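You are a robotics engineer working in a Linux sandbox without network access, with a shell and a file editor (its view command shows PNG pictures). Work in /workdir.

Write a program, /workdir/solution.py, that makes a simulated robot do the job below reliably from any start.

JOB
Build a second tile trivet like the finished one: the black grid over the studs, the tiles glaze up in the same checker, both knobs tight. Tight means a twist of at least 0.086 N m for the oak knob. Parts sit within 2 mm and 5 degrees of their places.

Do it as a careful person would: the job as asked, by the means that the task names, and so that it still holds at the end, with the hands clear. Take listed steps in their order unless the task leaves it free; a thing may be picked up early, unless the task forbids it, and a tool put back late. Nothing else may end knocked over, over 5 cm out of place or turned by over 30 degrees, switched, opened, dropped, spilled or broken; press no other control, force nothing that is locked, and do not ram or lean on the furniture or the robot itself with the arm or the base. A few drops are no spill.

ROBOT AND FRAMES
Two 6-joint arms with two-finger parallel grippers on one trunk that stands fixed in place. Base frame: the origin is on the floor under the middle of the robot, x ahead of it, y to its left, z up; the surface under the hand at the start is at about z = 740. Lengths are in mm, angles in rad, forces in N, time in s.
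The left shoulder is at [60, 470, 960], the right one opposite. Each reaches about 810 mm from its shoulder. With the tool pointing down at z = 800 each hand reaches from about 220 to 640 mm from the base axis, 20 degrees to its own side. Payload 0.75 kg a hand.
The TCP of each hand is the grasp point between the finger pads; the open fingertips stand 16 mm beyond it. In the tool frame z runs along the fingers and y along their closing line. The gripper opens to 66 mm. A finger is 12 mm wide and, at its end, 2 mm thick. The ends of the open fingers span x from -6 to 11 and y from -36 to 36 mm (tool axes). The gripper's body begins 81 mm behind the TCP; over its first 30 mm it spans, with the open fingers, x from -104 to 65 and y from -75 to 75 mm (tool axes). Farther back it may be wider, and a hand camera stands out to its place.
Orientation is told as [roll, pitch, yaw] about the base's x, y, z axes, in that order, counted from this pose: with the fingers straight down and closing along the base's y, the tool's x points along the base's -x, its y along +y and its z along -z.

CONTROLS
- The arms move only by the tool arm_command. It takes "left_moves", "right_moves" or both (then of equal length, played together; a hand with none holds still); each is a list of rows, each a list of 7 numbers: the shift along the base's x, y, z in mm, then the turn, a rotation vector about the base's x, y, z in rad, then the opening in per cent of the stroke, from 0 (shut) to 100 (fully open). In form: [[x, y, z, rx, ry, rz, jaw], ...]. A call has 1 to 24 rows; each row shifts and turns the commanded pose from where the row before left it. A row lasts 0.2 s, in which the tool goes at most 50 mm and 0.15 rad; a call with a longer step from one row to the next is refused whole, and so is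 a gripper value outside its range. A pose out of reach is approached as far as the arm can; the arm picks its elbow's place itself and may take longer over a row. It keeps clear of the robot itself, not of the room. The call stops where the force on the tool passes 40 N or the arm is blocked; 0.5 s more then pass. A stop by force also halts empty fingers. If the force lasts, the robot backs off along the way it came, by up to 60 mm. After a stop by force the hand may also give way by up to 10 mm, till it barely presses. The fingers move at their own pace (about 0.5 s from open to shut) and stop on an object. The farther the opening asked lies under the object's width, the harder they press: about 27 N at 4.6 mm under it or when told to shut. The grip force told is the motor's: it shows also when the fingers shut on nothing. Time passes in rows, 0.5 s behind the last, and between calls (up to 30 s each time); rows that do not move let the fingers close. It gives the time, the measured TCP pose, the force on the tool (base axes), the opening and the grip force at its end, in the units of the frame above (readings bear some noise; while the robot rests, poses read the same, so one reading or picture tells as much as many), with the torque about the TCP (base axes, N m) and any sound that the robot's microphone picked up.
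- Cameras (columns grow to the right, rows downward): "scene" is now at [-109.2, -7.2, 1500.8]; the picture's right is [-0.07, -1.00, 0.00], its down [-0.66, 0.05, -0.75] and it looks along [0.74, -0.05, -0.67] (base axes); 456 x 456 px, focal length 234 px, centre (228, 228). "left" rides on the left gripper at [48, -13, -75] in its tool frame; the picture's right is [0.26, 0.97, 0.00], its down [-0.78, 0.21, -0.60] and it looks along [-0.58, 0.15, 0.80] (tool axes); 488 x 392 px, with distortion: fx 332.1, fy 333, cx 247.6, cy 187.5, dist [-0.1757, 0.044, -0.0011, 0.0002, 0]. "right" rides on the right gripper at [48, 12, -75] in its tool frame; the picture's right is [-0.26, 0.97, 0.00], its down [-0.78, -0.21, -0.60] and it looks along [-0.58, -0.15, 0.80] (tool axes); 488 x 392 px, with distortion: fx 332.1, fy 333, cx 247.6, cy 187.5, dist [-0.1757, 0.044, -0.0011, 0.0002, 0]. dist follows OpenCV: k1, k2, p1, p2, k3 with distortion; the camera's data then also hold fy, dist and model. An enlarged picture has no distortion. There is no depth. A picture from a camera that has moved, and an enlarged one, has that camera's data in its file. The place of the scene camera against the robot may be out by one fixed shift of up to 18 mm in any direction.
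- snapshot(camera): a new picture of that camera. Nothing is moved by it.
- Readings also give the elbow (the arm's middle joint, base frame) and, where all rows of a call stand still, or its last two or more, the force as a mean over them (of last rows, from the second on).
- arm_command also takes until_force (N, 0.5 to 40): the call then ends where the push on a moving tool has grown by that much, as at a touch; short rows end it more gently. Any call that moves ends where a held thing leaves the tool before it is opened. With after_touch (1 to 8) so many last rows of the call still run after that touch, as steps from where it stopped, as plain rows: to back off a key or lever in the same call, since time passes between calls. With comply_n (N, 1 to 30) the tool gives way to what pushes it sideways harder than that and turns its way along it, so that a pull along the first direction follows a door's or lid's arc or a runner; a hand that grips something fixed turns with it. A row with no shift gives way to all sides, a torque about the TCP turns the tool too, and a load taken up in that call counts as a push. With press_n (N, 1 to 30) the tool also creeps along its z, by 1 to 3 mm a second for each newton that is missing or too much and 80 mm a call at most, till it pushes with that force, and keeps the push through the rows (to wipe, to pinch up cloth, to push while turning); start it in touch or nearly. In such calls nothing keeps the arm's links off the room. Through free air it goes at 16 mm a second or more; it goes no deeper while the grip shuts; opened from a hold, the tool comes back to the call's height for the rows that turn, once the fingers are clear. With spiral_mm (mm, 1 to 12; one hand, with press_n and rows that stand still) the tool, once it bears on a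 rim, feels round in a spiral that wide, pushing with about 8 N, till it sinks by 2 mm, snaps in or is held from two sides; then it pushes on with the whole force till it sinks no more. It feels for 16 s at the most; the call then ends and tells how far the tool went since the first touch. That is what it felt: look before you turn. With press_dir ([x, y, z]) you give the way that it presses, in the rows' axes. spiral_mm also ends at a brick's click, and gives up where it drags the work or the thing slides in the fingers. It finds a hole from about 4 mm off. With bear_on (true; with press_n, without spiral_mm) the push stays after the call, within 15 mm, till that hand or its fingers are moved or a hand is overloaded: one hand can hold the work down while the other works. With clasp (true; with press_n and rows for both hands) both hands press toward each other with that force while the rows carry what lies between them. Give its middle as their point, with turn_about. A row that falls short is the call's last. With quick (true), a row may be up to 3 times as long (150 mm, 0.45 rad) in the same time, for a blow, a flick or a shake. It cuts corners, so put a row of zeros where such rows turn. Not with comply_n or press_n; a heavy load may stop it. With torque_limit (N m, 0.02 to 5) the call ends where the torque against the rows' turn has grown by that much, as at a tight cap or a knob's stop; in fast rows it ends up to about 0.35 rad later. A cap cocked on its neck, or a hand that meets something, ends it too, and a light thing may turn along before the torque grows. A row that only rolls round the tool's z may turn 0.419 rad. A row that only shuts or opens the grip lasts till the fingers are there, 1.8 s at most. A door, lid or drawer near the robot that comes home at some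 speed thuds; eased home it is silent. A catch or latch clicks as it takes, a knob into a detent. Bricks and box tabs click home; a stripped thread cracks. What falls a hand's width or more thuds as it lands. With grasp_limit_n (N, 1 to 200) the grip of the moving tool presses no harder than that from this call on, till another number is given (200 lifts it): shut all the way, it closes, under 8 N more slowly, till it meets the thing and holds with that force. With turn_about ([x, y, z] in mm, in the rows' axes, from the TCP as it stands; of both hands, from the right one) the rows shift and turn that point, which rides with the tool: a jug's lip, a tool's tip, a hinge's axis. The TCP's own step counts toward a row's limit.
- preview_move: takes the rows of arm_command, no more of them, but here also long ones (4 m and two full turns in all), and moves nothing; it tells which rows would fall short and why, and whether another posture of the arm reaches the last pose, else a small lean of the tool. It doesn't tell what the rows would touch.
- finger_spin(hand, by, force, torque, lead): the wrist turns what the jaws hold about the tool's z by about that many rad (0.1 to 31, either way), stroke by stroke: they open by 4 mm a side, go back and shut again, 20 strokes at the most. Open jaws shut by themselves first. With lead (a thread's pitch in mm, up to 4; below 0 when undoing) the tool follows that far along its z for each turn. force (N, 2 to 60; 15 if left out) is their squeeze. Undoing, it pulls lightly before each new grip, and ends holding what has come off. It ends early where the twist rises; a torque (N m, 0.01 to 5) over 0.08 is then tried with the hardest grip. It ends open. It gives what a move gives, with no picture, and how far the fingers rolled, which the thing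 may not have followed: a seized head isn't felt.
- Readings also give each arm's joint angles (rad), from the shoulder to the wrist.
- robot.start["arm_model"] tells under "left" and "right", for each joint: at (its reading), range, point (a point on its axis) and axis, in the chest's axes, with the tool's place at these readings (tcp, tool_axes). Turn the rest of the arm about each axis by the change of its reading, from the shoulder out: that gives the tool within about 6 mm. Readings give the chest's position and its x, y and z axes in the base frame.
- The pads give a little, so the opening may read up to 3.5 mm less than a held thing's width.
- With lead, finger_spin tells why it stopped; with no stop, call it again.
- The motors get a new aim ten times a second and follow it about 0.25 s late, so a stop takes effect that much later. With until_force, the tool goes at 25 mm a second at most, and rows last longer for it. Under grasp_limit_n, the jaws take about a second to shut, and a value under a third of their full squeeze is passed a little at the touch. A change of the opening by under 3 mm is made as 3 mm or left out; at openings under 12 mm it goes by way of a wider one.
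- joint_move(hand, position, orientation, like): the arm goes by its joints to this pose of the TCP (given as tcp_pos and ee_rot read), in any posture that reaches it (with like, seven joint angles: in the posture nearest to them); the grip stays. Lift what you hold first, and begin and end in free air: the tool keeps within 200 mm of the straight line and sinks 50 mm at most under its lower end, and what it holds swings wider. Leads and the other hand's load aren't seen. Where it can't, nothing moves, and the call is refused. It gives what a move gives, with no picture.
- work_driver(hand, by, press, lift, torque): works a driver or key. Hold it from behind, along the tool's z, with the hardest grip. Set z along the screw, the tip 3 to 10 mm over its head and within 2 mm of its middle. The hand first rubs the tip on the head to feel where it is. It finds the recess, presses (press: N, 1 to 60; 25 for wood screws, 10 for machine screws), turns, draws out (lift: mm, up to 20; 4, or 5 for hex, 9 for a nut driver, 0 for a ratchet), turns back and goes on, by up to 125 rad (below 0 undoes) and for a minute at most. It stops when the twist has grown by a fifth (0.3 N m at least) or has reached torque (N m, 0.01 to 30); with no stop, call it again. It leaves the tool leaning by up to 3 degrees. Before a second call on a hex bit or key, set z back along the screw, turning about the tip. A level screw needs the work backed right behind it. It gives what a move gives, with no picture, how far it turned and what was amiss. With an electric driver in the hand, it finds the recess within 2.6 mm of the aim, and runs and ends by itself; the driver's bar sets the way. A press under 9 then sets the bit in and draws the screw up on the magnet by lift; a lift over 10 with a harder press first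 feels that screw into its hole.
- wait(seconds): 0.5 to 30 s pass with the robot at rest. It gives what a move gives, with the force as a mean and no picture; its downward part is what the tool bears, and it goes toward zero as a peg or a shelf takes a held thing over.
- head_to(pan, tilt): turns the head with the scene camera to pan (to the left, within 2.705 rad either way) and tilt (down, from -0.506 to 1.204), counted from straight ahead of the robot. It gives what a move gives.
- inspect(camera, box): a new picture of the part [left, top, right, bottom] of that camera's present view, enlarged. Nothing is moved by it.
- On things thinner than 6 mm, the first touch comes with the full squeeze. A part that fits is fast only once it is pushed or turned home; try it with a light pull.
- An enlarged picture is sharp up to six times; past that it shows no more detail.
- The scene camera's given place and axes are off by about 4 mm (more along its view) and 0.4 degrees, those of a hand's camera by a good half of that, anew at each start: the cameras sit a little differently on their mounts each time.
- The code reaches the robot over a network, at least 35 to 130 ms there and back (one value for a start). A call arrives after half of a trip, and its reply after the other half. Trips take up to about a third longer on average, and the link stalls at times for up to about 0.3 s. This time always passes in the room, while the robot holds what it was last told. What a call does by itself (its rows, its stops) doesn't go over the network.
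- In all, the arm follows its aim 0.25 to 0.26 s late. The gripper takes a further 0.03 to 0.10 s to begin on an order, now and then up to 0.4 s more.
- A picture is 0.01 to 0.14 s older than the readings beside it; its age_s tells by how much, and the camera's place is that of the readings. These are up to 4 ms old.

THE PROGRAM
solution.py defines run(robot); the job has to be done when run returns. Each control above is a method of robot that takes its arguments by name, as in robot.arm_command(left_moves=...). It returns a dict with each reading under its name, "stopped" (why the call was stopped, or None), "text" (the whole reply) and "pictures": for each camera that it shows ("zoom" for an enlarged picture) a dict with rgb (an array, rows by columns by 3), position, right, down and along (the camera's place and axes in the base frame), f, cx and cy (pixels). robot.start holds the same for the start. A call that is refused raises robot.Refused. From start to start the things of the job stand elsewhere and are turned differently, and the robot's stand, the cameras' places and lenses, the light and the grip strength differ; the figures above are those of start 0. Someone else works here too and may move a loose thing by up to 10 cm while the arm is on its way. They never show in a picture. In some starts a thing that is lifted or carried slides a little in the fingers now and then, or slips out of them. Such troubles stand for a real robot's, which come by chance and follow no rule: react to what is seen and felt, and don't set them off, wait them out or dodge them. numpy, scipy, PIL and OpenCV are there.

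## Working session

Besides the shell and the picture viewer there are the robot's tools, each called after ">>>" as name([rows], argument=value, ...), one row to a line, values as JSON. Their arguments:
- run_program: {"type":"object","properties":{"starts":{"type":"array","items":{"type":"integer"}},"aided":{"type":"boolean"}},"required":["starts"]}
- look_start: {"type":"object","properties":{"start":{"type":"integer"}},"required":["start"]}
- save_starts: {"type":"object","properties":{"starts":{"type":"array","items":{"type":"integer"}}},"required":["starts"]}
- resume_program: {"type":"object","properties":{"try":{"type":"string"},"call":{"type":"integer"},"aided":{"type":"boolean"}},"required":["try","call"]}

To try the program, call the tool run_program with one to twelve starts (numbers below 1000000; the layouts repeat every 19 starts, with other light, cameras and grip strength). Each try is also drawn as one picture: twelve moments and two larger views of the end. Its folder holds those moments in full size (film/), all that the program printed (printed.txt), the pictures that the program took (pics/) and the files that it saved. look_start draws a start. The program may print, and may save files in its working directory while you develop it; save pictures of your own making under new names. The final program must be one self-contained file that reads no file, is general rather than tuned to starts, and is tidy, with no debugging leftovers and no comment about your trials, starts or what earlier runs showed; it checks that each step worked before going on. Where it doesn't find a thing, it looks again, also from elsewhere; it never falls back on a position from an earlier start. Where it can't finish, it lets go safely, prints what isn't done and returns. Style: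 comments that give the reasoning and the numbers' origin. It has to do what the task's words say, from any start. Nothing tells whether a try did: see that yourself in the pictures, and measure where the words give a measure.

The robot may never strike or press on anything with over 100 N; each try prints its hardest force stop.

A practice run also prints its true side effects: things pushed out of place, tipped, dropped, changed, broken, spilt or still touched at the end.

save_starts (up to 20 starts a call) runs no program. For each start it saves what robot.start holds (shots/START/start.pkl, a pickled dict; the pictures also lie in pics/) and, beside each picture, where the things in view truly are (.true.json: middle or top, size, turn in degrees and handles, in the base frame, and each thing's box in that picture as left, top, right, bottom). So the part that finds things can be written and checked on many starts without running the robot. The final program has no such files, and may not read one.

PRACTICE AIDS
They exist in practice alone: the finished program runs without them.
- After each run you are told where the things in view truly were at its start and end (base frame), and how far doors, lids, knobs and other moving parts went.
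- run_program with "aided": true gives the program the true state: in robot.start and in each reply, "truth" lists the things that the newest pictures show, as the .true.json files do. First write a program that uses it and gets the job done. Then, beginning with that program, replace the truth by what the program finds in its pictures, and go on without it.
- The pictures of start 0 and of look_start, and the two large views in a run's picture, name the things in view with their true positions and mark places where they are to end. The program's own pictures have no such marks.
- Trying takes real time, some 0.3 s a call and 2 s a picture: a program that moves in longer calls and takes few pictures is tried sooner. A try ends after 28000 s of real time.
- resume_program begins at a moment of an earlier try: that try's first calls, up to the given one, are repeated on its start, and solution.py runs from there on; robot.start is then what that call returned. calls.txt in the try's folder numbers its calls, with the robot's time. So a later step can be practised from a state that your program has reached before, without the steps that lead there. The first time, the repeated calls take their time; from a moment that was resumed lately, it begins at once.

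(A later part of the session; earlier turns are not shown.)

```bash
cd /workdir; cat dev/h_job.py
```

```text
# ---------------------------------------------------------------- the job

CRUISE = TABLE + 115     # height of an empty hand's TCP on its way; the tallest thing in reach has 66 mm
STUDS = (-STUD_X, STUD_X)


def on_seat(seat, T, period, shift, turn):
    """Whether a part at T, which looks the same after each turn by period, lies on a seat within these bounds."""
    local = inv(seat) @ T
    return max(norm(local[:2, 3]), abs(local[2, 3])) < shift and max(tilt_of(local), abs(wrap(yaw_of(local), period))) < turn


class Job:
    def __init__(self, robot):
        self.robot, self.belief = robot, Belief()
        self.arms = [Arm(robot, self.belief, side) for side in ('left', 'right')]
        self.head = Head(robot, self.belief)
        self.plinth, self.grid, self.piece = (Body(self.belief, np.eye(4), np.ones(6), None, shape)
                                              for shape in (PLINTH_SHAPE, GRID_SHAPE, None))
        self.survey, self.pattern, self.loose = None, None, []
        self.calibrated, self.held, self.spot = set(), None, None
        self.filled, self.tight = set(), set()

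    # ---- what is where

    @property
    def grid_on(self):
        return self.grid.parent is self.plinth

    def seat(self, pocket):
        return pocket_pose(self.grid.pose, pocket)

    def stud(self, x):
        """Where a knob ends up on the stud at x."""
        return self.plinth.pose @ pose((x, 0, PLINTH_TOP + GRID_TOP))

    def fitted(self):
        """The plinth, the grid and the parts that are built in."""
        return ([self.plinth, self.grid]
                + [Sighting(TILE_SHAPES[self.pattern[pocket]], self.seat(pocket), 1) for pocket in self.filled]
                + [Sighting(KNOB_SHAPE, self.stud(x), 1) for x in self.tight])

    def find(self, body, guesses, view, others=()):
        """Start a plate anew from the first of the guesses (pose, sigmas) that the head's picture bears out."""
        def misfit(guess):
            body.put(*guess)
            return 0.05 * guess[1][2] ** 0.5 - body.fit(view, self.head.camera, others)[2]
        guess = cheapest(guesses, misfit)[1]
        if guess is not None:
            body.put(*guess)
        if guess is None or not body.see(view, self.head.camera, others):
            raise Trouble('the plinth or the grid is not to be seen')

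    def read_model(self, survey, grids):
        """Read the checker off the finished trivet. Once ours is full too, ours is the nearer one."""
        for T in sorted(grids, key=lambda T: -T[0, 3]):
            seen = [survey.colour_at(pocket_pose(T, pocket), PLINTH_TOP + 8, 6) for pocket in POCKETS]
            for colours in (('green', 'cream'), ('cream', 'green')):
                pattern = {pocket: colours[sum(pocket) % 2] for pocket in POCKETS}
                if sum(colour == pattern[pocket] for pocket, colour in zip(POCKETS, seen)) >= 7:
                    self.pattern, self.model = pattern, T
                    return
        if self.pattern is None:
            raise Trouble('the finished trivet is not to be seen')

    def find_plates(self, survey):
        grids, plinths = survey.grids(), survey.plinths()[:1]
        if plinths:
            self.find(self.plinth, [(T, lying(6, 0.05)) for T in plinths], survey.view)
        self.read_model(survey, grids)
        grids = [T for T in grids if norm(T[:3, 3] - self.model[:3, 3]) > 60][:1]
        # The grid lies on its rails or on the plinth, unless it has slipped or hangs on the studs.
        self.find(self.grid, [(raised(T, height), sigmas) for T in grids for height, sigmas in
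                              ((RAILS, lying(6, 0.05, 0.7)), (5, lying(10, 0.05, 5, 0.1)), (30, lying(10, 0.05, 6, 0.1)))],
                  survey.view)
        if not plinths:
            below = flat_pose(*self.grid.position[:2], TABLE, yaw_of(self.grid.pose))
            self.find(self.plinth, [(below, lying(3, 0.03)), (below, lying(15, 0.15))], survey.view, [self.grid])
        self.check_grid()

    def check_grid(self):
        """If the grid lies over the studs, it moves with the plinth from now on."""
        seat = raised(self.plinth.pose, PLINTH_TOP)
        if on_seat(seat, self.grid.pose, np.pi, 5.0, 0.04):
            self.plinth.put(self.plinth.pose, lying(1, 0.01))
            self.grid.put(seat, lying(0.4, 0.003, 0.1, 0.001), self.plinth)
        return self.grid_on

    def take_stock(self):
        for arm in self.arms:
            arm.park()
        survey = self.head.survey()
        if self.survey is None:      # the head camera is up to 18 mm off, till a part of known size places it
            for T in survey.plinths()[:1]:
                self.find(self.plinth, [(T, lying(6, 0.05))], survey.view)
            survey = Survey(survey.view, self.head.camera)
        self.survey = survey
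        self.find_plates(survey)
        taken = [(self.model, 45), (self.plinth.pose, 10)]
        self.loose = survey.tiles(taken) + survey.knobs(taken)
        for pocket in POCKETS if self.grid_on else ():
            colour = survey.colour_at(self.seat(pocket), TILE_TOP)
            if colour is None:
                self.filled.discard(pocket)
            elif pocket not in self.filled:
                seen = best_stance(survey.view, self.head.camera.pose, TILE_SHAPES[colour],
                                   apply(self.seat(pocket), UP * TILE_TOP / 2), self.fitted())
                if colour == self.pattern[pocket] and on_seat(self.seat(pocket), seen.pose, QUARTER, 3.5, 0.07):
                    self.filled.add(pocket)
                elif seen.support > 0.6:
                    self.loose.append(seen)

    def see_plate(self, arm, view, plate):
        """Place the plinth or the grid by a hand's picture; if it isn't there, look round its place."""
        others = self.fitted() + ([self.piece] if self.piece.parent else [])
        for shift in (0, 5):
            (plate.parent if plate.parent is self.plinth else plate).loosen(lying(shift, shift / 100, 0, 0))
            if plate.see(view, arm.camera, others):
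                return
        raise Trouble('the plinth or the grid is not where it was')

    def face(self, arm, point, distance, turn=0.0):
        """Aim the arm's camera at a point from so far off."""
        def vantage(yaw, tilt):
            T = spun(bearing(point - arm.pivots[1]) + yaw) @ hold_at((0, 0, 0), tilt)
            return pose(T[:3, 3] + point - apply(T @ arm.mount, UP * distance), T[:3, :3])

        options = [vantage(yaw, tilt) for yaw in (turn, -turn) for tilt in (-0.2, 0.0, 0.2, 0.4)]
        T = cheapest(options, lambda T: effort(arm, T, OPEN))[1]
        arm.travel(options[1] if T is None else T, CRUISE)

    def use(self, arm):
        """Clear the other arm away. Before an arm's first work, two looks at the trivet calibrate it."""
        for other in self.arms:
            if other is not arm:
                other.park()
        if arm in self.calibrated:
            return
        plate = self.grid if self.grid_on else self.plinth
        for distance, turn in ((340, 0.0), (260, 0.5)):
            self.face(arm, plate.position, distance, turn)
            self.see_plate(arm, arm.look(calibrate=True), plate)
        self.calibrated.add(arm)

    # ---- taking and leaving things

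    def grab(self, arm, body, hold):
        """From above the body: go down, shut the fingers, and check by the opening that they have it."""
        arm.move(raised(body.pose @ hold, 2), 12)
        arm.settle(body.pose @ hold, 1.6, 20, 4)
        arm.grip(0)
        if abs(arm.width - WIDTHS[body.shape]) > 4:
            raise Trouble('the fingers did not get hold of the part')
        self.held = Plan(0, arm, body, hold, body.pose)
        body.put(body.pose, [1.0, 1.5, 1.0, 0.02, 0.03 if body is self.grid else 0.012, 0.03], arm)

    def see_held(self, view):
        """Place the held part in the hand, where it may have slid."""
        arm, body = self.held.arm, self.held.part
        if abs(arm.width - WIDTHS[body.shape]) > 4:
            raise Trouble('the part has slipped out of the fingers')
        # Seen face-on, a part's tilt shows only weakly: it counts as turned only if that fits clearly better.
        body.loosen([0.8, 0.2, 0.8, 0.003, 0.006, 0.003])
        firm, cov = body.fit(view, arm.camera)[2], self.belief.cov.copy()
        if firm < 0.8:
            body.loosen([4, 0.5, 4, 0.03, 0.15, 0.03])
            if body.fit(view, arm.camera)[2] < firm + 0.1:
                self.belief.cov = cov
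        if not body.see(view, arm.camera, needed=0.45):
            raise Trouble('the part is not to be seen between the fingers')

    def tool_for(self, T):
        """The tool's pose that brings the held part to T."""
        return T @ inv(self.held.part.local)

    def release(self, room=8.0, back=0.0):
        """Open the fingers by so many mm, and lift the hand clear."""
        arm, body = self.held.arm, self.held.part
        arm.grip(min(OPEN, WIDTHS[body.shape] + room))
        body.put(body.pose, [2, 2, 2, 0.03, 0.03, 0.03])
        self.held = None
        # Straight up between the tiles, then back a little, where the camera has the part in full view.
        arm.arrive(arm.way_through([raised(arm.pose, 25), raised(arm.pose @ pose(AHEAD * back), 45)], 15))

    def set_down(self, T):
        """Lower the held part till it stands at T, and leave it there."""
        arm = self.held.arm
        arm.move(self.tool_for(raised(T, 6)), 15)
        arm.settle(self.tool_for(raised(T, 4)), 2.0, 20, 3)
        arm.push([self.tool_for(raised(T, -2))], 3)
        self.release(14)

    def see_piece(self, arm, part, plate=None):
        """Look at a tile or knob from the hand, and at the plate that it lies on; gives what is seen there."""
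        view = arm.look()
        if plate:
            self.see_plate(arm, view, plate)
        others = self.fitted() + [other for other in self.loose if norm(middle_of(other) - middle_of(part)) > 12]
        seen = best_stance(view, arm.camera.pose, part.shape, middle_of(part), others)
        if seen.support < 0.6:
            raise Trouble('a part is not where it was')
        return seen

    def take_piece(self, parts, choose):
        """Take one of these tiles or knobs, as planned by choose(parts), and lift it. Gives the plan."""
        plan = choose(parts)
        arm, before = plan.arm, plan.part
        self.use(arm)
        arm.jaw = opening_for(before.shape)
        # From straight above, a part shows no sides and lies at the picture's rim; so the hand stands back.
        arm.travel(raised(before.pose @ plan.hold @ pose(AHEAD * 35), 70), CRUISE)
        seen = self.see_piece(arm, before)
        self.loose = [other for other in self.loose if norm(middle_of(other) - middle_of(before)) > 12] + [seen]
        plan = choose([seen])
        if plan.arm is not arm:
            arm = plan.arm
            self.use(arm)
            arm.jaw = opening_for(seen.shape)
        piece, level = self.piece, tilt_of(seen.pose) < 0.03
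        piece.shape = seen.shape
        piece.put(plan.part.pose, lying(3, 0.04, 2, 0.004 if level else 0.04))
        if norm(twist_between(arm.pose, piece.pose @ plan.hold)[3:]) > 0.3:
            arm.travel(raised(piece.pose @ plan.hold, 70), CRUISE)
        # The last look is from just over the part, in case it has been moved in the meantime.
        arm.move(raised(piece.pose @ plan.hold, 26), 15)
        self.loose.pop()
        if not piece.see(arm.look(), arm.camera, self.fitted() + self.loose):
            raise Trouble('a part is not where it was')
        self.grab(arm, piece, plan.hold)
        arm.move(raised(arm.pose, 30), 10)
        return plan

    def carry(self, goal, height):
        """Carry the held part low, so that it would not fall far, to so high over a goal on the trivet.

        Looks at the part and the trivet from there, and gives the goal as it is known then.
        """
        arm, plate = self.held.arm, self.grid if self.grid_on else self.plinth
        local, T = inv(plate.pose) @ goal, self.tool_for(raised(goal, height))
        arm.travel(T, T[2, 3])
        self.look_over(plate)
        return plate.pose @ local

    def look_over(self, plate):
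        view = self.held.arm.look()
        self.see_held(view)
        self.see_plate(self.held.arm, view, plate)

    def touched(self):
        """The trivet slides at a few newtons, and the grid has some play on the studs."""
        self.plinth.loosen(lying(2, 0.02, 0, 0))
        self.grid.loosen(lying(0.3, 0.002, 0, 0))

    # ---- the plinth

    def plan_drag(self):
        """Where the plinth has to go for the arms to reach all of it from above, and by which way."""
        room = np.float32(np.minimum(self.survey.room(self.plinth.pose, self.loose), PLAN[..., 0] - self.survey.edge + 4))
        rim = np.vstack([PLINTH_SHAPE.samples[::3, :3], *PLINTH_SHAPE.corners])
        here = np.r_[self.plinth.position[:2], yaw_of(self.plinth.pose)]
        spots = PLAN[::3, ::3][norm(PLAN[::3, ::3] - here[:2]) < 260]

        def crowding(x, y, yaw):
            """How much is missing of 10 mm of room all round."""
            cells = (apply(flat_pose(x, y, TABLE, yaw), rim)[:, :2] - PLAN[0, 0]) / CELL
            return max(0.0, 10 - sample(room, cells[None, :, ::-1]).min())

        # Crosswise, each stud is near one arm, and the body can come close to the table's edge.
        _, goal = cheapest(spots, lambda spot: max(norm(spot - arm.pivots[1, :2]) for arm in self.arms)
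                           + 30 * crowding(*spot, QUARTER))
        turn = wrap(QUARTER - here[2], np.pi)
        if norm(goal - here[:2]) < 20 and abs(turn) < 0.15:
            return None
        options = []
        for yaw in here[2] + np.array([turn, turn - np.copysign(np.pi, turn)]):
            # It turns on the way to some spot that has room for that, and goes straight from there.
            ways = (np.vstack([np.linspace(here, (*spot, yaw), 9), np.linspace((*spot, yaw), (*goal, yaw), 5)[1:]])
                    for spot in spots[::7] if norm(spot - here[:2]) + norm(spot - goal) < norm(goal - here[:2]) + 60)
            toll, way = cheapest(ways, lambda way: np.mean([crowding(*step) for step in way]) / 2
                                 + norm(np.diff(way[:, :2], axis=0)).sum() / 500)
            poses = [flat_pose(x, y, TABLE, angle) for x, y, angle in way]
            for arm in self.arms:
                for hold in TAB_HOLDS:
                    tools = [T @ hold for T in poses[::2]]
                    cost = toll + 0.3 * abs(yaw - here[2]) + max(effort(arm, T, OPEN) for T in tools)
                    if cost < np.inf and abs(np.diff([arm.posture(T) for T in tools], axis=0)).max() < 2:
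                        options.append(Plan(cost, arm, self.plinth, hold, poses))
        return cheapest(options, lambda plan: plan.cost)[1]

    def drag(self, plan):
        """Draw the plinth over the table by one of its tabs."""
        arm, plinth = plan.arm, self.plinth
        self.use(arm)
        arm.jaw = OPEN
        arm.travel(raised(plinth.pose @ plan.hold, 70), CRUISE)
        self.see_plate(arm, arm.look(), plinth)
        self.grab(arm, plinth, plan.hold)
        arm.push([self.tool_for(raised(T, 2)) for T in plan.goal[1:]], 10)
        arm.settle(self.tool_for(plan.goal[-1]), 3.0, 100, 2)
        self.release(OPEN)

    # ---- the grid

    def lay_grid(self):
        grid, plinth = self.grid, self.plinth
        plan = plan_carry(self.arms, [Sighting(GRID_SHAPE, grid.pose, 1)], GRID_HOLDS,
                          [raised(plinth.pose, PLINTH_TOP)], self.loose)
        if plan is None:
            raise Trouble('no arm reaches both the grid and the plinth')
        arm, hold, seat = plan.arm, inv(grid.pose) @ plan.part.pose @ plan.hold, inv(plinth.pose) @ plan.goal
        seat = seat @ inv(plan.part.pose) @ grid.pose
        self.use(arm)
        # The grid will hide the plinth, so the hand sees the plinth first, from where it will be then.
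        arm.jaw = opening_for(GRID_SHAPE)
        arm.travel(raised(plinth.pose @ seat @ hold, 110), CRUISE)
        self.see_plate(arm, arm.look(), plinth)
        arm.travel(raised(grid.pose @ hold, 90), CRUISE)
        self.see_plate(arm, arm.look(), grid)
        arm.move(raised(grid.pose @ hold, 25), 15)
        self.see_plate(arm, arm.look(), grid)
        self.grab(arm, grid, hold)
        arm.move(raised(arm.pose, 35), 8)
        T = self.tool_for(raised(plinth.pose @ seat, STUD_TOP - PLINTH_TOP + 18))
        arm.travel(T, T[2, 3])
        for height in (6, 4):
            self.see_held(arm.look())
            arm.settle(self.tool_for(raised(plinth.pose @ seat, STUD_TOP - PLINTH_TOP + height)), 1.0, STUD_X)
        self.see_from_head(arm)
        arm.settle(self.tool_for(raised(plinth.pose @ seat, STUD_TOP - PLINTH_TOP + 3)), 0.9, STUD_X)
        self.thread_grid(seat)
        self.release(14)
        grid.put(plinth.pose @ seat, lying(2, 0.02, 3, 0.02))
        self.touched()
        arm.park()
        self.take_stock()
        if not self.grid_on:
            raise Trouble('the grid is not over the studs')

    def see_from_head(self, arm):
        """The head sees the held grid and the plinth under it in one picture."""
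        view = self.head.look(apply(self.plinth.pose, np.vstack(PLINTH_SHAPE.corners) * (1.2, 1.2, 2)), 1400)
        into = inv(self.head.camera.pose) @ arm.pose
        view.cover(apply(into, [(x, y, z) for x in (-104, 70) for y in (-75, 75) for z in (-60, -240)]), 4)
        view.cover(apply(into, [(x, y, z) for x in (-25, 25) for y in (-30, 30) for z in (0, -60)]), 4)
        self.plinth.loosen(lying(0.5, 0.003, 0, 0))
        self.grid.see(view, self.head.camera)
        self.see_plate(self.head, view, self.plinth)

    def thread_grid(self, seat):
        arm = self.held.arm
        arm.push([self.tool_for(raised(self.plinth.pose @ seat, STUD_TOP - PLINTH_TOP - 1))], 2)
        if arm.send([np.zeros(6)] * 2, press_n=6, spiral_mm=4, press_dir=[0, 0, -1]):
            pass

    # ---- the tiles and the knobs

    def fetch(self, parts, holds, goal):
        """Take one of these parts so that it can go to the goal; gives the goal as it is to be met.

        Where no arm reaches both, the other arm hands the part on by setting it down on a tile.
        """
        shape = parts[0].shape

        def choose(parts):
            obstacles = self.fitted() + self.loose
            plan = plan_carry(self.arms, parts, holds, [goal], obstacles)
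            if plan is None or plan.cost > 3.5:
                tops = [raised(self.seat(pocket), TILE_TOP) for pocket in self.filled]
                relays = [(plan_carry([giver], parts, KNOB_HOLDS if shape is KNOB_SHAPE else holds, [top], obstacles),
                           plan_carry([taker], [Sighting(shape, top, 1)], holds, [goal], []))
                          for top in tops for giver, taker in (self.arms, self.arms[::-1])]
                cost, relay = cheapest(relays, lambda pair: pair[0].cost + pair[1].cost if all(pair) else np.inf)
                if cost < (plan.cost if plan else np.inf):
                    plan = relay[0]
            if plan is None:
                raise Trouble('a part is out of reach')
            return plan

        for _ in range(3):
            plan = self.take_piece(parts, choose)
            if norm(plan.goal[:3, 3] - goal[:3, 3]) < 6:
                return plan.goal
            self.set_down(self.carry(plan.goal, 35))
            parts = [Sighting(shape, self.piece.pose, 1)]
            self.loose += parts
        raise Trouble('a part could not be handed on')

    def next_tile(self):
        """Which pocket to fill next, and the tiles to choose from. What lies on the trivet goes first."""
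        tiles = sorted((part for part in self.loose if part.shape is not KNOB_SHAPE), key=lambda part: -part.support)
        empty = sorted(set(POCKETS) - self.filled, key=lambda pocket: norm(self.seat(pocket)[:3, 3] - self.arms[0].pivots[1]))
        strays = [tile for tile in tiles if plate_gap(self.grid.pose, tile.pose[:3, 3]) < 5]
        for stray in strays:
            for pocket in sorted(empty, key=lambda pocket: norm(self.seat(pocket)[:3, 3] - stray.pose[:3, 3])):
                if TILE_SHAPES[self.pattern[pocket]] is stray.shape and all(
                        norm(other.pose[:2, 3] - self.seat(pocket)[:2, 3]) > 48 for other in strays if other is not stray):
                    return pocket, [stray]
        for pocket in empty:
            # A find beyond the number that is still wanted is a false one, and has the poorest fit.
            wanted = sum(self.pattern[other] == self.pattern[pocket] for other in empty)
            parts = [tile for tile in tiles if tile.shape is TILE_SHAPES[self.pattern[pocket]]][:wanted]
            if parts:
                return pocket, parts
        raise Trouble('a tile is not to be seen')

    def slide_in(self, seat):
        """Set the held tile into a pocket (its seat in the grid's frame); tells whether it sank in.

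        The pocket has about 1 mm of play, less than the hand's own scatter. So the tile is dipped in by
        one corner, 2.5 mm short of the pocket's corner each way, and slid on till both walls stop it.
        Then it is square over the pocket, and is levelled and pressed home.
        """
        arm = self.held.arm
        # The trivet may give way to this, so the push goes toward where it lay at first.
        corner = np.copysign((1, 1, 0), (self.grid.pose @ seat)[:3, :3].T @ (self.spot - self.plinth.position))

        def stage(shift, height, dip=0.11):      # that dip puts the corner 4.4 mm under the middle
            return self.tool_for(self.grid.pose @ seat @ pose(shift * corner + UP * height, rot(np.cross(UP, corner) * dip)))

        arm.move(stage(-2.5, GRID_TOP + 10), 12)
        self.look_over(self.grid)
        arm.settle(stage(-2.5, GRID_TOP + 2.5), 1.3)
        arm.push([stage(5, GRID_TOP + 0.5), stage(3, 0, 0.06), stage(1, -3, 0)], 2)
        self.touched()
        return (inv(self.grid.pose) @ self.piece.pose)[2, 3] < GRID_TOP - 2.5

    def set_tile(self, pocket, parts):
        goal = self.carry(self.fetch(parts, TILE_HOLDS, self.seat(pocket)), 40)
        arm, seat = self.held.arm, inv(self.grid.pose) @ goal
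        for _ in range(3):
            if self.slide_in(seat):
                break
            arm.relax()
            arm.move(raised(arm.pose, 12), 6)
        else:
            raise Trouble('a tile does not go into its pocket')
        self.release(back=20)
        seen = self.see_piece(arm, Sighting(self.piece.shape, self.seat(pocket), 1), self.grid)
        if on_seat(self.seat(pocket), seen.pose, QUARTER, 2.5, 0.06):
            self.filled.add(pocket)
        else:
            self.loose.append(seen)

    def screw_knob(self, x):
        parts = [part for part in self.loose if part.shape is KNOB_SHAPE][:len(STUDS) - len(self.tight)]
        if not parts:
            raise Trouble('a knob is not to be seen')
        goal = self.carry(self.fetch(parts, [SPINNING_HOLD], self.stud(x)), 45)
        arm, local = self.held.arm, inv(self.plinth.pose) @ goal
        tip = STUD_TOP - PLINTH_TOP - GRID_TOP
        arm.move(self.tool_for(raised(goal, tip + 8)), 12)
        self.look_over(self.grid)
        arm.settle(self.tool_for(raised(self.plinth.pose @ local, tip + 3)), 0.8, 0)
        arm.push([self.tool_for(raised(self.plinth.pose @ local, tip - 1))], 2)
        arm.send([np.zeros(6)] * 2, press_n=6, spiral_mm=4)
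        for _ in range(4):
            reply = self.robot.finger_spin(hand=arm.side, by=31, lead=1.0, torque=0.15, force=25)
            arm.read(reply)
            if reply['stopped']:
                break
        arm.aim = arm.joints + arm.sag
        self.touched()
        self.release(20)
        self.tight.add(x)

    # ---- all of it

    def work(self):
        """Look over the table and carry on from there. Tells whether all was found done."""
        self.take_stock()
        if len(self.filled) == len(POCKETS) and len(self.tight) == len(STUDS):
            return True
        if not self.grid_on:
            plan = self.plan_drag()
            if plan:
                self.drag(plan)
                self.take_stock()
            self.lay_grid()
        if self.spot is None:
            self.spot = self.plinth.position
        for _ in range(2 * len(POCKETS)):
            if len(self.filled) < len(POCKETS):
                self.set_tile(*self.next_tile())
        for x in STUDS:
            if x not in self.tight:
                self.screw_knob(x)
        return False

    def let_go(self):
        """After a step that failed: put back what is still held, and open the hands."""
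        try:
            if self.held:
                arm, body = self.held.arm, self.held.part
                arm.relax()
                if abs(arm.width - WIDTHS[body.shape]) < 4 and body is not self.plinth:
                    T = self.tool_for(raised(self.held.goal, 30))
                    arm.travel(T, self.tool_for(raised(body.pose, TABLE + 60 - body.position[2]))[2, 3])
                    self.set_down(self.held.goal)
        except (Trouble, self.robot.Refused):
            pass
        if self.held:
            self.held.part.put(self.held.part.pose, np.ones(6))
            self.held = None
        for arm in self.arms:
            if arm.jaw == 0:
                arm.grip(min(OPEN, arm.width + 10))


def run(robot):
    job = Job(robot)
    for _ in range(6):
        try:
            if job.work():
                return
        except (Trouble, robot.Refused) as trouble:
            print('Starting over from a new look:', trouble)
            job.let_go()
```

```bash
cd /workdir; cat dev/a_geom.py dev/b_shapes.py dev/d_belief.py
```

```text
from collections import namedtuple

import cv2
import numpy as np
from scipy.spatial import ConvexHull
from scipy.spatial.transform import Rotation

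# ---------------------------------------------------------------- geometry
# Poses are 4x4 matrices in mm; a twist is [shift, rotation vector].

AHEAD, LEFT, UP = np.eye(3)
QUARTER = np.pi / 2
FINGERS_DOWN = np.diag([-1.0, 1.0, -1.0])   # the tool's axes at roll = pitch = yaw = 0


def rot(vector):
    return Rotation.from_rotvec(vector).as_matrix()


def rotvec(matrix):
    return Rotation.from_matrix(matrix).as_rotvec()


def pose(position=(0, 0, 0), axes=None):
    T = np.eye(4)
    T[:3, 3] = position
    if axes is not None:
        T[:3, :3] = axes
    return T


def flat_pose(x, y, z, yaw):
    return pose((x, y, z), rot(UP * yaw))


def inv(T):
    return pose(-T[:3, :3].T @ T[:3, 3], T[:3, :3].T)


def apply(T, points):
    return np.asarray(points, float) @ T[:3, :3].T + T[:3, 3]


def nudged(T, twist):
    """T shifted, and turned about its own origin, by a twist in the outer axes."""
    return pose(T[:3, 3] + twist[:3], rot(twist[3:]) @ T[:3, :3])


def raised(T, height):
    return pose(T[:3, 3] + UP * height, T[:3, :3])


def twist_between(A, B):
    """The twist that nudges A into B."""
    return np.r_[B[:3, 3] - A[:3, 3], rotvec(B[:3, :3] @ A[:3, :3].T)]


def spun(angle):
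    return pose(axes=rot(UP * angle))


def bearing(v):
    return np.arctan2(v[1], v[0])


def yaw_of(T):
    return bearing(T[:3, 0])


def tilt_of(T):
    return np.arccos(np.clip(T[2, 2], -1, 1))


def wrap(angle, period=2 * np.pi):
    return (angle + period / 2) % period - period / 2


def norm(v):
    return np.linalg.norm(v, axis=-1)


def unit(v):
    return v / np.maximum(norm(v), 1e-9)[..., None]


def dot(a, b):
    return (a * b).sum(-1)


def skew(v):
    return np.cross(np.eye(3), v)


def square_up(axes):
    """The rotation nearest to axes that were told with few decimals."""
    u, _, vt = np.linalg.svd(axes)
    return u @ vt


# ---------------------------------------------------------------- the parts
# Sizes in mm, measured in enlarged pictures. A part's frame lies in the middle of its
# underside, with z up and x along its length.

TABLE = 740.0            # height of the table top; the filter bends the robot's errors round it
BOARD = 9.0              # thickness of the two boards on which the parts are laid out
RAILS = 21.0             # height over the table at which the grid lies on its board
BODY, LENGTH, TAB = 171.5, 251.0, 47.8     # plinth and grid: square body, length and width over the tabs
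PLINTH_TOP = 20.0
STUD_X, STUD_TOP = 107.0, 37.0
GRID_TOP, PITCH, POCKET = 5.7, 56.1, 41.3
TILE, TILE_TOP = 39.5, 13.4
HEAD_RADIUS, STEM_RADIUS, STEM_TOP, KNOB_TOP = 14.8, 8.8, 16.2, 32.3
FINGERTIP = np.array([3.6, 0.0, 16.0])     # middle between the fingers' ends, in the tool's frame
POCKETS = [(i, j) for i in (-1, 0, 1) for j in (-1, 0, 1)]


class Shape:
    """A rigid shape: samples along its rounded edges, and convex solids that fill it.

    tint weighs the logarithms of red, green and blue so that the shape scores higher than
    what lies round it; None where no such weighing exists.
    """

    def __init__(self, tint, narrowest, creases=False):
        self.tint, self.narrowest, self.creases = tint, narrowest, creases
        self.samples = np.zeros((0, 11))     # core point, both faces' normals, radius, solid
        self.solids, self.corners = [], []

    def add_solid(self, corners):
        self.corners.append(np.array(corners, float))
        self.solids.append(np.unique(ConvexHull(corners).equations.round(6), axis=0))

    def add_block(self, x0, x1, half_width, height):
        self.add_solid([(x, y, z) for x in (x0, x1) for y in (-half_width, half_width)
                        for z in (0, height)])

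    def add_edge(self, start, end, face, other_face, radius, count):
        """An edge of the latest solid, told by where its two faces would meet unrounded."""
        share = (np.arange(count)[:, None] + 0.5) / count
        points = (1 - share) * start + share * end - radius * (np.asarray(face) + other_face)
        rest = np.r_[face, other_face, radius, len(self.solids) - 1]
        self.samples = np.vstack([self.samples, np.c_[points, np.tile(rest, (count, 1))]])

    def add_wall(self, middle, normal, width, height, radius, step):
        """The upper and lower edge of an upright wall."""
        along = np.cross(UP, normal) * width / 2
        for z, face in ((0, -UP), (height, UP)):
            self.add_edge(middle - along + UP * z, middle + along + UP * z, face, normal, radius,
                          max(2, round(width / step)))

    def outline(self, eye):
        """Edge samples that face the eye: point, tangent, way out, whether it is a silhouette, solid."""
        core, face, other = np.split(self.samples[:, :9], 3, axis=1)
        ray, tangent = unit(eye - core), unit(np.cross(face, other))
        facing = np.c_[dot(face, ray), dot(other, ray)] > 0
        rim = facing[:, 0] != facing[:, 1]
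        out = unit(np.cross(tangent, ray))
        out *= np.sign(dot(out, face + other))[:, None]
        points = core + self.samples[:, 9:10] * np.where(rim[:, None], out, unit(face + other))
        keep = rim | (facing.all(1) & self.creases)
        return points[keep], tangent[keep], out[keep], rim[keep], self.samples[keep, 10]

    def gap(self, points):
        """About how far the nearest of these points lies outside the shape."""
        return min((points @ planes[:, :3].T + planes[:, 3]).max(1).min() for planes in self.solids)

    def hides(self, points, eye, own=None):
        """Which points' rays to the eye pass through the shape (but for each point's own solid)."""
        hidden = np.zeros(len(points), bool)
        for index, planes in enumerate(self.solids):
            # The top is lowered a little, so that what rests on it stays in view.
            depth = points @ planes[:, :3].T + planes[:, 3] + 0.7 * planes[:, 2] - 0.2
            slope = (eye - points) @ planes[:, :3].T + 1e-12
            enter = np.where(slope < 0, -depth / slope, 0).max(1)
            leave = np.where(slope > 0, -depth / slope, 1).min(1)
            hidden |= (np.maximum(enter, 0) < leave) & (own != index)
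        return hidden


SIDES = [AHEAD, LEFT, -AHEAD, -LEFT]
ORANGE, BLACK, GREEN = (0.0, 1.0, -1.0), (-0.4, -0.2, 0.0), (-1.0, 1.0, 0.0)


def plate_shape(tint, height, radius, pockets):
    """The plinth or the grid. The walls are told without their rounded corners."""
    shape = Shape(tint, PITCH - POCKET if pockets else TAB)
    shape.add_block(-BODY / 2, BODY / 2, BODY / 2, height)
    for s in (-1, 1):
        shape.add_wall(s * LEFT * BODY / 2, s * LEFT, BODY - 16, height, radius, 6)
        for t in (-1, 1):
            shape.add_wall(np.array([s * BODY / 2, t * (BODY + TAB - 4) / 4, 0]), s * AHEAD,
                           (BODY - TAB) / 2 - 12, height, radius, 6)
    for i, j in pockets:
        for side in SIDES:
            shape.add_wall(np.array([i, j, 0]) * PITCH - side * POCKET / 2, side, POCKET - 6,
                           height, radius, 7)
    for s in (-1, 1):
        shape.add_block(s * BODY / 2, s * LENGTH / 2, TAB / 2, height)
        shape.add_wall(s * AHEAD * LENGTH / 2, s * AHEAD, TAB - 24, height, radius, 4)
        for t in (-1, 1):
            shape.add_wall(np.array([s * (BODY + LENGTH - 16) / 4, t * TAB / 2, 0]), t * LEFT,
                           (LENGTH - BODY) / 2 - 16, height, radius, 5)
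    return shape


def tile_shape(tint):
    shape = Shape(tint, TILE, creases=True)
    shape.add_block(-TILE / 2, TILE / 2, TILE / 2, TILE_TOP)
    for side, neighbour in zip(SIDES, SIDES[1:] + SIDES[:1]):
        shape.add_wall(side * TILE / 2, side, TILE - 6, TILE_TOP, 0.5, 3)
        corner = (side + neighbour) * TILE / 2
        shape.add_edge(corner + 2 * UP, corner + (TILE_TOP - 2) * UP, side, neighbour, 0.6, 4)
    return shape


def knob_shape():
    """Stem and head: two upright cylinders with rounded rims."""
    shape = Shape(ORANGE, 2 * STEM_RADIUS)
    round_about = [rot(UP * a) @ AHEAD for a in np.arange(32) * np.pi / 16]
    for radius, low, high, rims in ((STEM_RADIUS, 0, STEM_TOP, [(0, -UP, 0.5)]),
                                    (HEAD_RADIUS, STEM_TOP, KNOB_TOP,
                                     [(STEM_TOP, -UP, 1.5), (KNOB_TOP, UP, 5.5)])):
        shape.add_solid([way * radius + UP * z for way in round_about[::2] for z in (low, high)])
        for z, face, rounding in rims:
            for way in round_about:
                shape.add_edge(way * radius + UP * z, way * radius + UP * z, face, way, rounding, 1)
        # A cylinder's flank is four edges, each rounded with the whole radius.
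        for side, neighbour in zip(SIDES, SIDES[1:] + SIDES[:1]):
            corner = (side + neighbour) * radius
            shape.add_edge(corner + UP * (low + 2), corner + UP * (high - 3), side, neighbour, radius, 5)
    return shape


def finger_section(opening, side, back):
    """Corners of a finger's cross-section, so far back from its tip, in the tool's frame."""
    far, near = -1.35 - 0.353 * back, 8.5 + 0.202 * back
    inner, outer = opening / 2 + 0.095 * back, opening / 2 + 2.15 + 0.426 * back
    return np.array([(x, side * y, FINGERTIP[2] - back)
                     for x, y in ((far, inner), (near, inner), (near, outer), (far, outer))])


def fingers_shape(opening):
    """The last 24 mm of both fingers, where their edges are straight."""
    shape = Shape(BLACK, 10.0)
    for side in (-1, 1):
        tip, root = finger_section(opening, side, 0), finger_section(opening, side, 24)
        shape.add_solid(np.vstack([tip, root]))
        faces = [-side * unit(np.cross(root[k] - tip[k], tip[k - 1] - tip[k])) for k in range(4)]
        for k in range(4):
            shape.add_edge(0.9 * tip[k] + 0.1 * root[k], root[k], faces[k], faces[k - 3], 0.0, 12)
        shape.add_edge(tip[0] + AHEAD, tip[1] - AHEAD, faces[1], UP, 0.0, 8)
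    return shape


PLINTH_SHAPE = plate_shape(ORANGE, PLINTH_TOP, 1.5, [])
GRID_SHAPE = plate_shape(BLACK, GRID_TOP, 0.3, POCKETS)
TILE_SHAPES = {'green': tile_shape(GREEN), 'cream': tile_shape(None)}
KNOB_SHAPE = knob_shape()


# ---------------------------------------------------------------- what is known where

class Belief:
    """A Kalman filter over the errors of all frames: the arms' joints, the cameras and the parts.

    Every picture of a part ties that part to a camera, so that the joints' offsets, which put a
    hand several degrees off its readings, come out along with the places of the parts.
    """

    def __init__(self):
        self.frames, self.cov = [], np.zeros((0, 0))

    def add(self, frame, sigmas):
        """Enter a frame; gives the place of its errors in the filter."""
        self.frames.append(frame)
        self.cov = np.pad(self.cov, (0, len(sigmas)))
        span = slice(len(self.cov) - len(sigmas), len(self.cov))
        self.blur(span, sigmas)
        return span

    def blur(self, span, sigmas, keep=1.0):
        """Add doubt to some errors, after keeping only a share of what they were."""
        self.cov[span] *= keep
        self.cov[:, span] *= keep
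        self.cov[span, span] += np.diag(np.square(sigmas))

    def relation(self, camera, part):
        """The part's pose in the camera's frame, and how the errors twist it."""
        C, T = camera.pose, part.pose
        shift, turn = np.split(part.motion() - camera.motion(), 2)
        back = C[:3, :3].T
        return inv(C) @ T, np.vstack([back @ (shift - skew(T[:3, 3]) @ turn), back @ turn])

    def measure(self, camera, part, fitted, fitted_cov):
        """Take over a fit that was made with this filter's own spread as its prior."""
        _, slope = self.relation(camera, part)
        spread = slope @ self.cov @ slope.T
        gain = self.cov @ slope.T @ np.linalg.inv(spread)
        for _ in range(3):      # a large correction is not quite linear
            errors = gain @ twist_between(inv(camera.pose) @ part.pose, fitted)
            for frame in self.frames:
                frame.correct(errors[frame.span])
        self.cov -= gain @ (spread - fitted_cov) @ gain.T
        self.cov = (self.cov + self.cov.T) / 2


class Body:
    """A camera or a part: a frame that stands in the room or rides on another."""

    def __init__(self, belief, local, sigmas, parent=None, shape=None):
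        self.belief, self.local, self.parent, self.shape = belief, local, parent, shape
        self.span = belief.add(self, sigmas)

    @property
    def pose(self):
        return self.local if self.parent is None else self.parent.pose @ self.local

    @property
    def position(self):
        return self.pose[:3, 3]

    def correct(self, twist):
        self.local = nudged(self.local, twist)

    def motion(self):
        """How each error in the filter shifts (at the base's origin) and turns this frame."""
        if self.parent is None:
            axes, motion = np.eye(3), np.zeros((6, len(self.belief.cov)))
        else:
            axes, motion = self.parent.pose[:3, :3], self.parent.motion()
        motion[:, self.span] = np.block([[axes, skew(self.position) @ axes], [0 * axes, axes]])
        return motion

    def put(self, T, sigmas, parent=None):
        """Start anew from the pose T, riding on parent; the sigmas count in the parent's axes."""
        self.parent, self.local = parent, T if parent is None else inv(parent.pose) @ T
        self.belief.blur(self.span, sigmas, keep=0.0)

    def loosen(self, sigmas):
        self.belief.blur(self.span, sigmas)

    def fit(self, view, camera, others=()):
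        """Match this part in a picture, where the others may hide it; nothing is taken over yet."""
        T, slope = self.belief.relation(camera, self)
        blockers = [(other.shape, inv(camera.pose) @ other.pose) for other in others if other is not self]
        return match(view, self.shape, T, slope @ self.belief.cov @ slope.T, blockers)

    def see(self, view, camera, others=(), needed=0.55):
        """Match this part in a picture and take the fit over, if enough of the outline lies on edges."""
        fitted, cov, self.support = self.fit(view, camera, others)
        if self.support >= needed:
            self.belief.measure(camera, self, fitted, cov)
        return self.support >= needed


def lying(shift, yaw, height=0.3, tilt=0.002):
    """The sigmas of something that lies on a level surface."""
    return [shift, shift, height, tilt, tilt, yaw]
```

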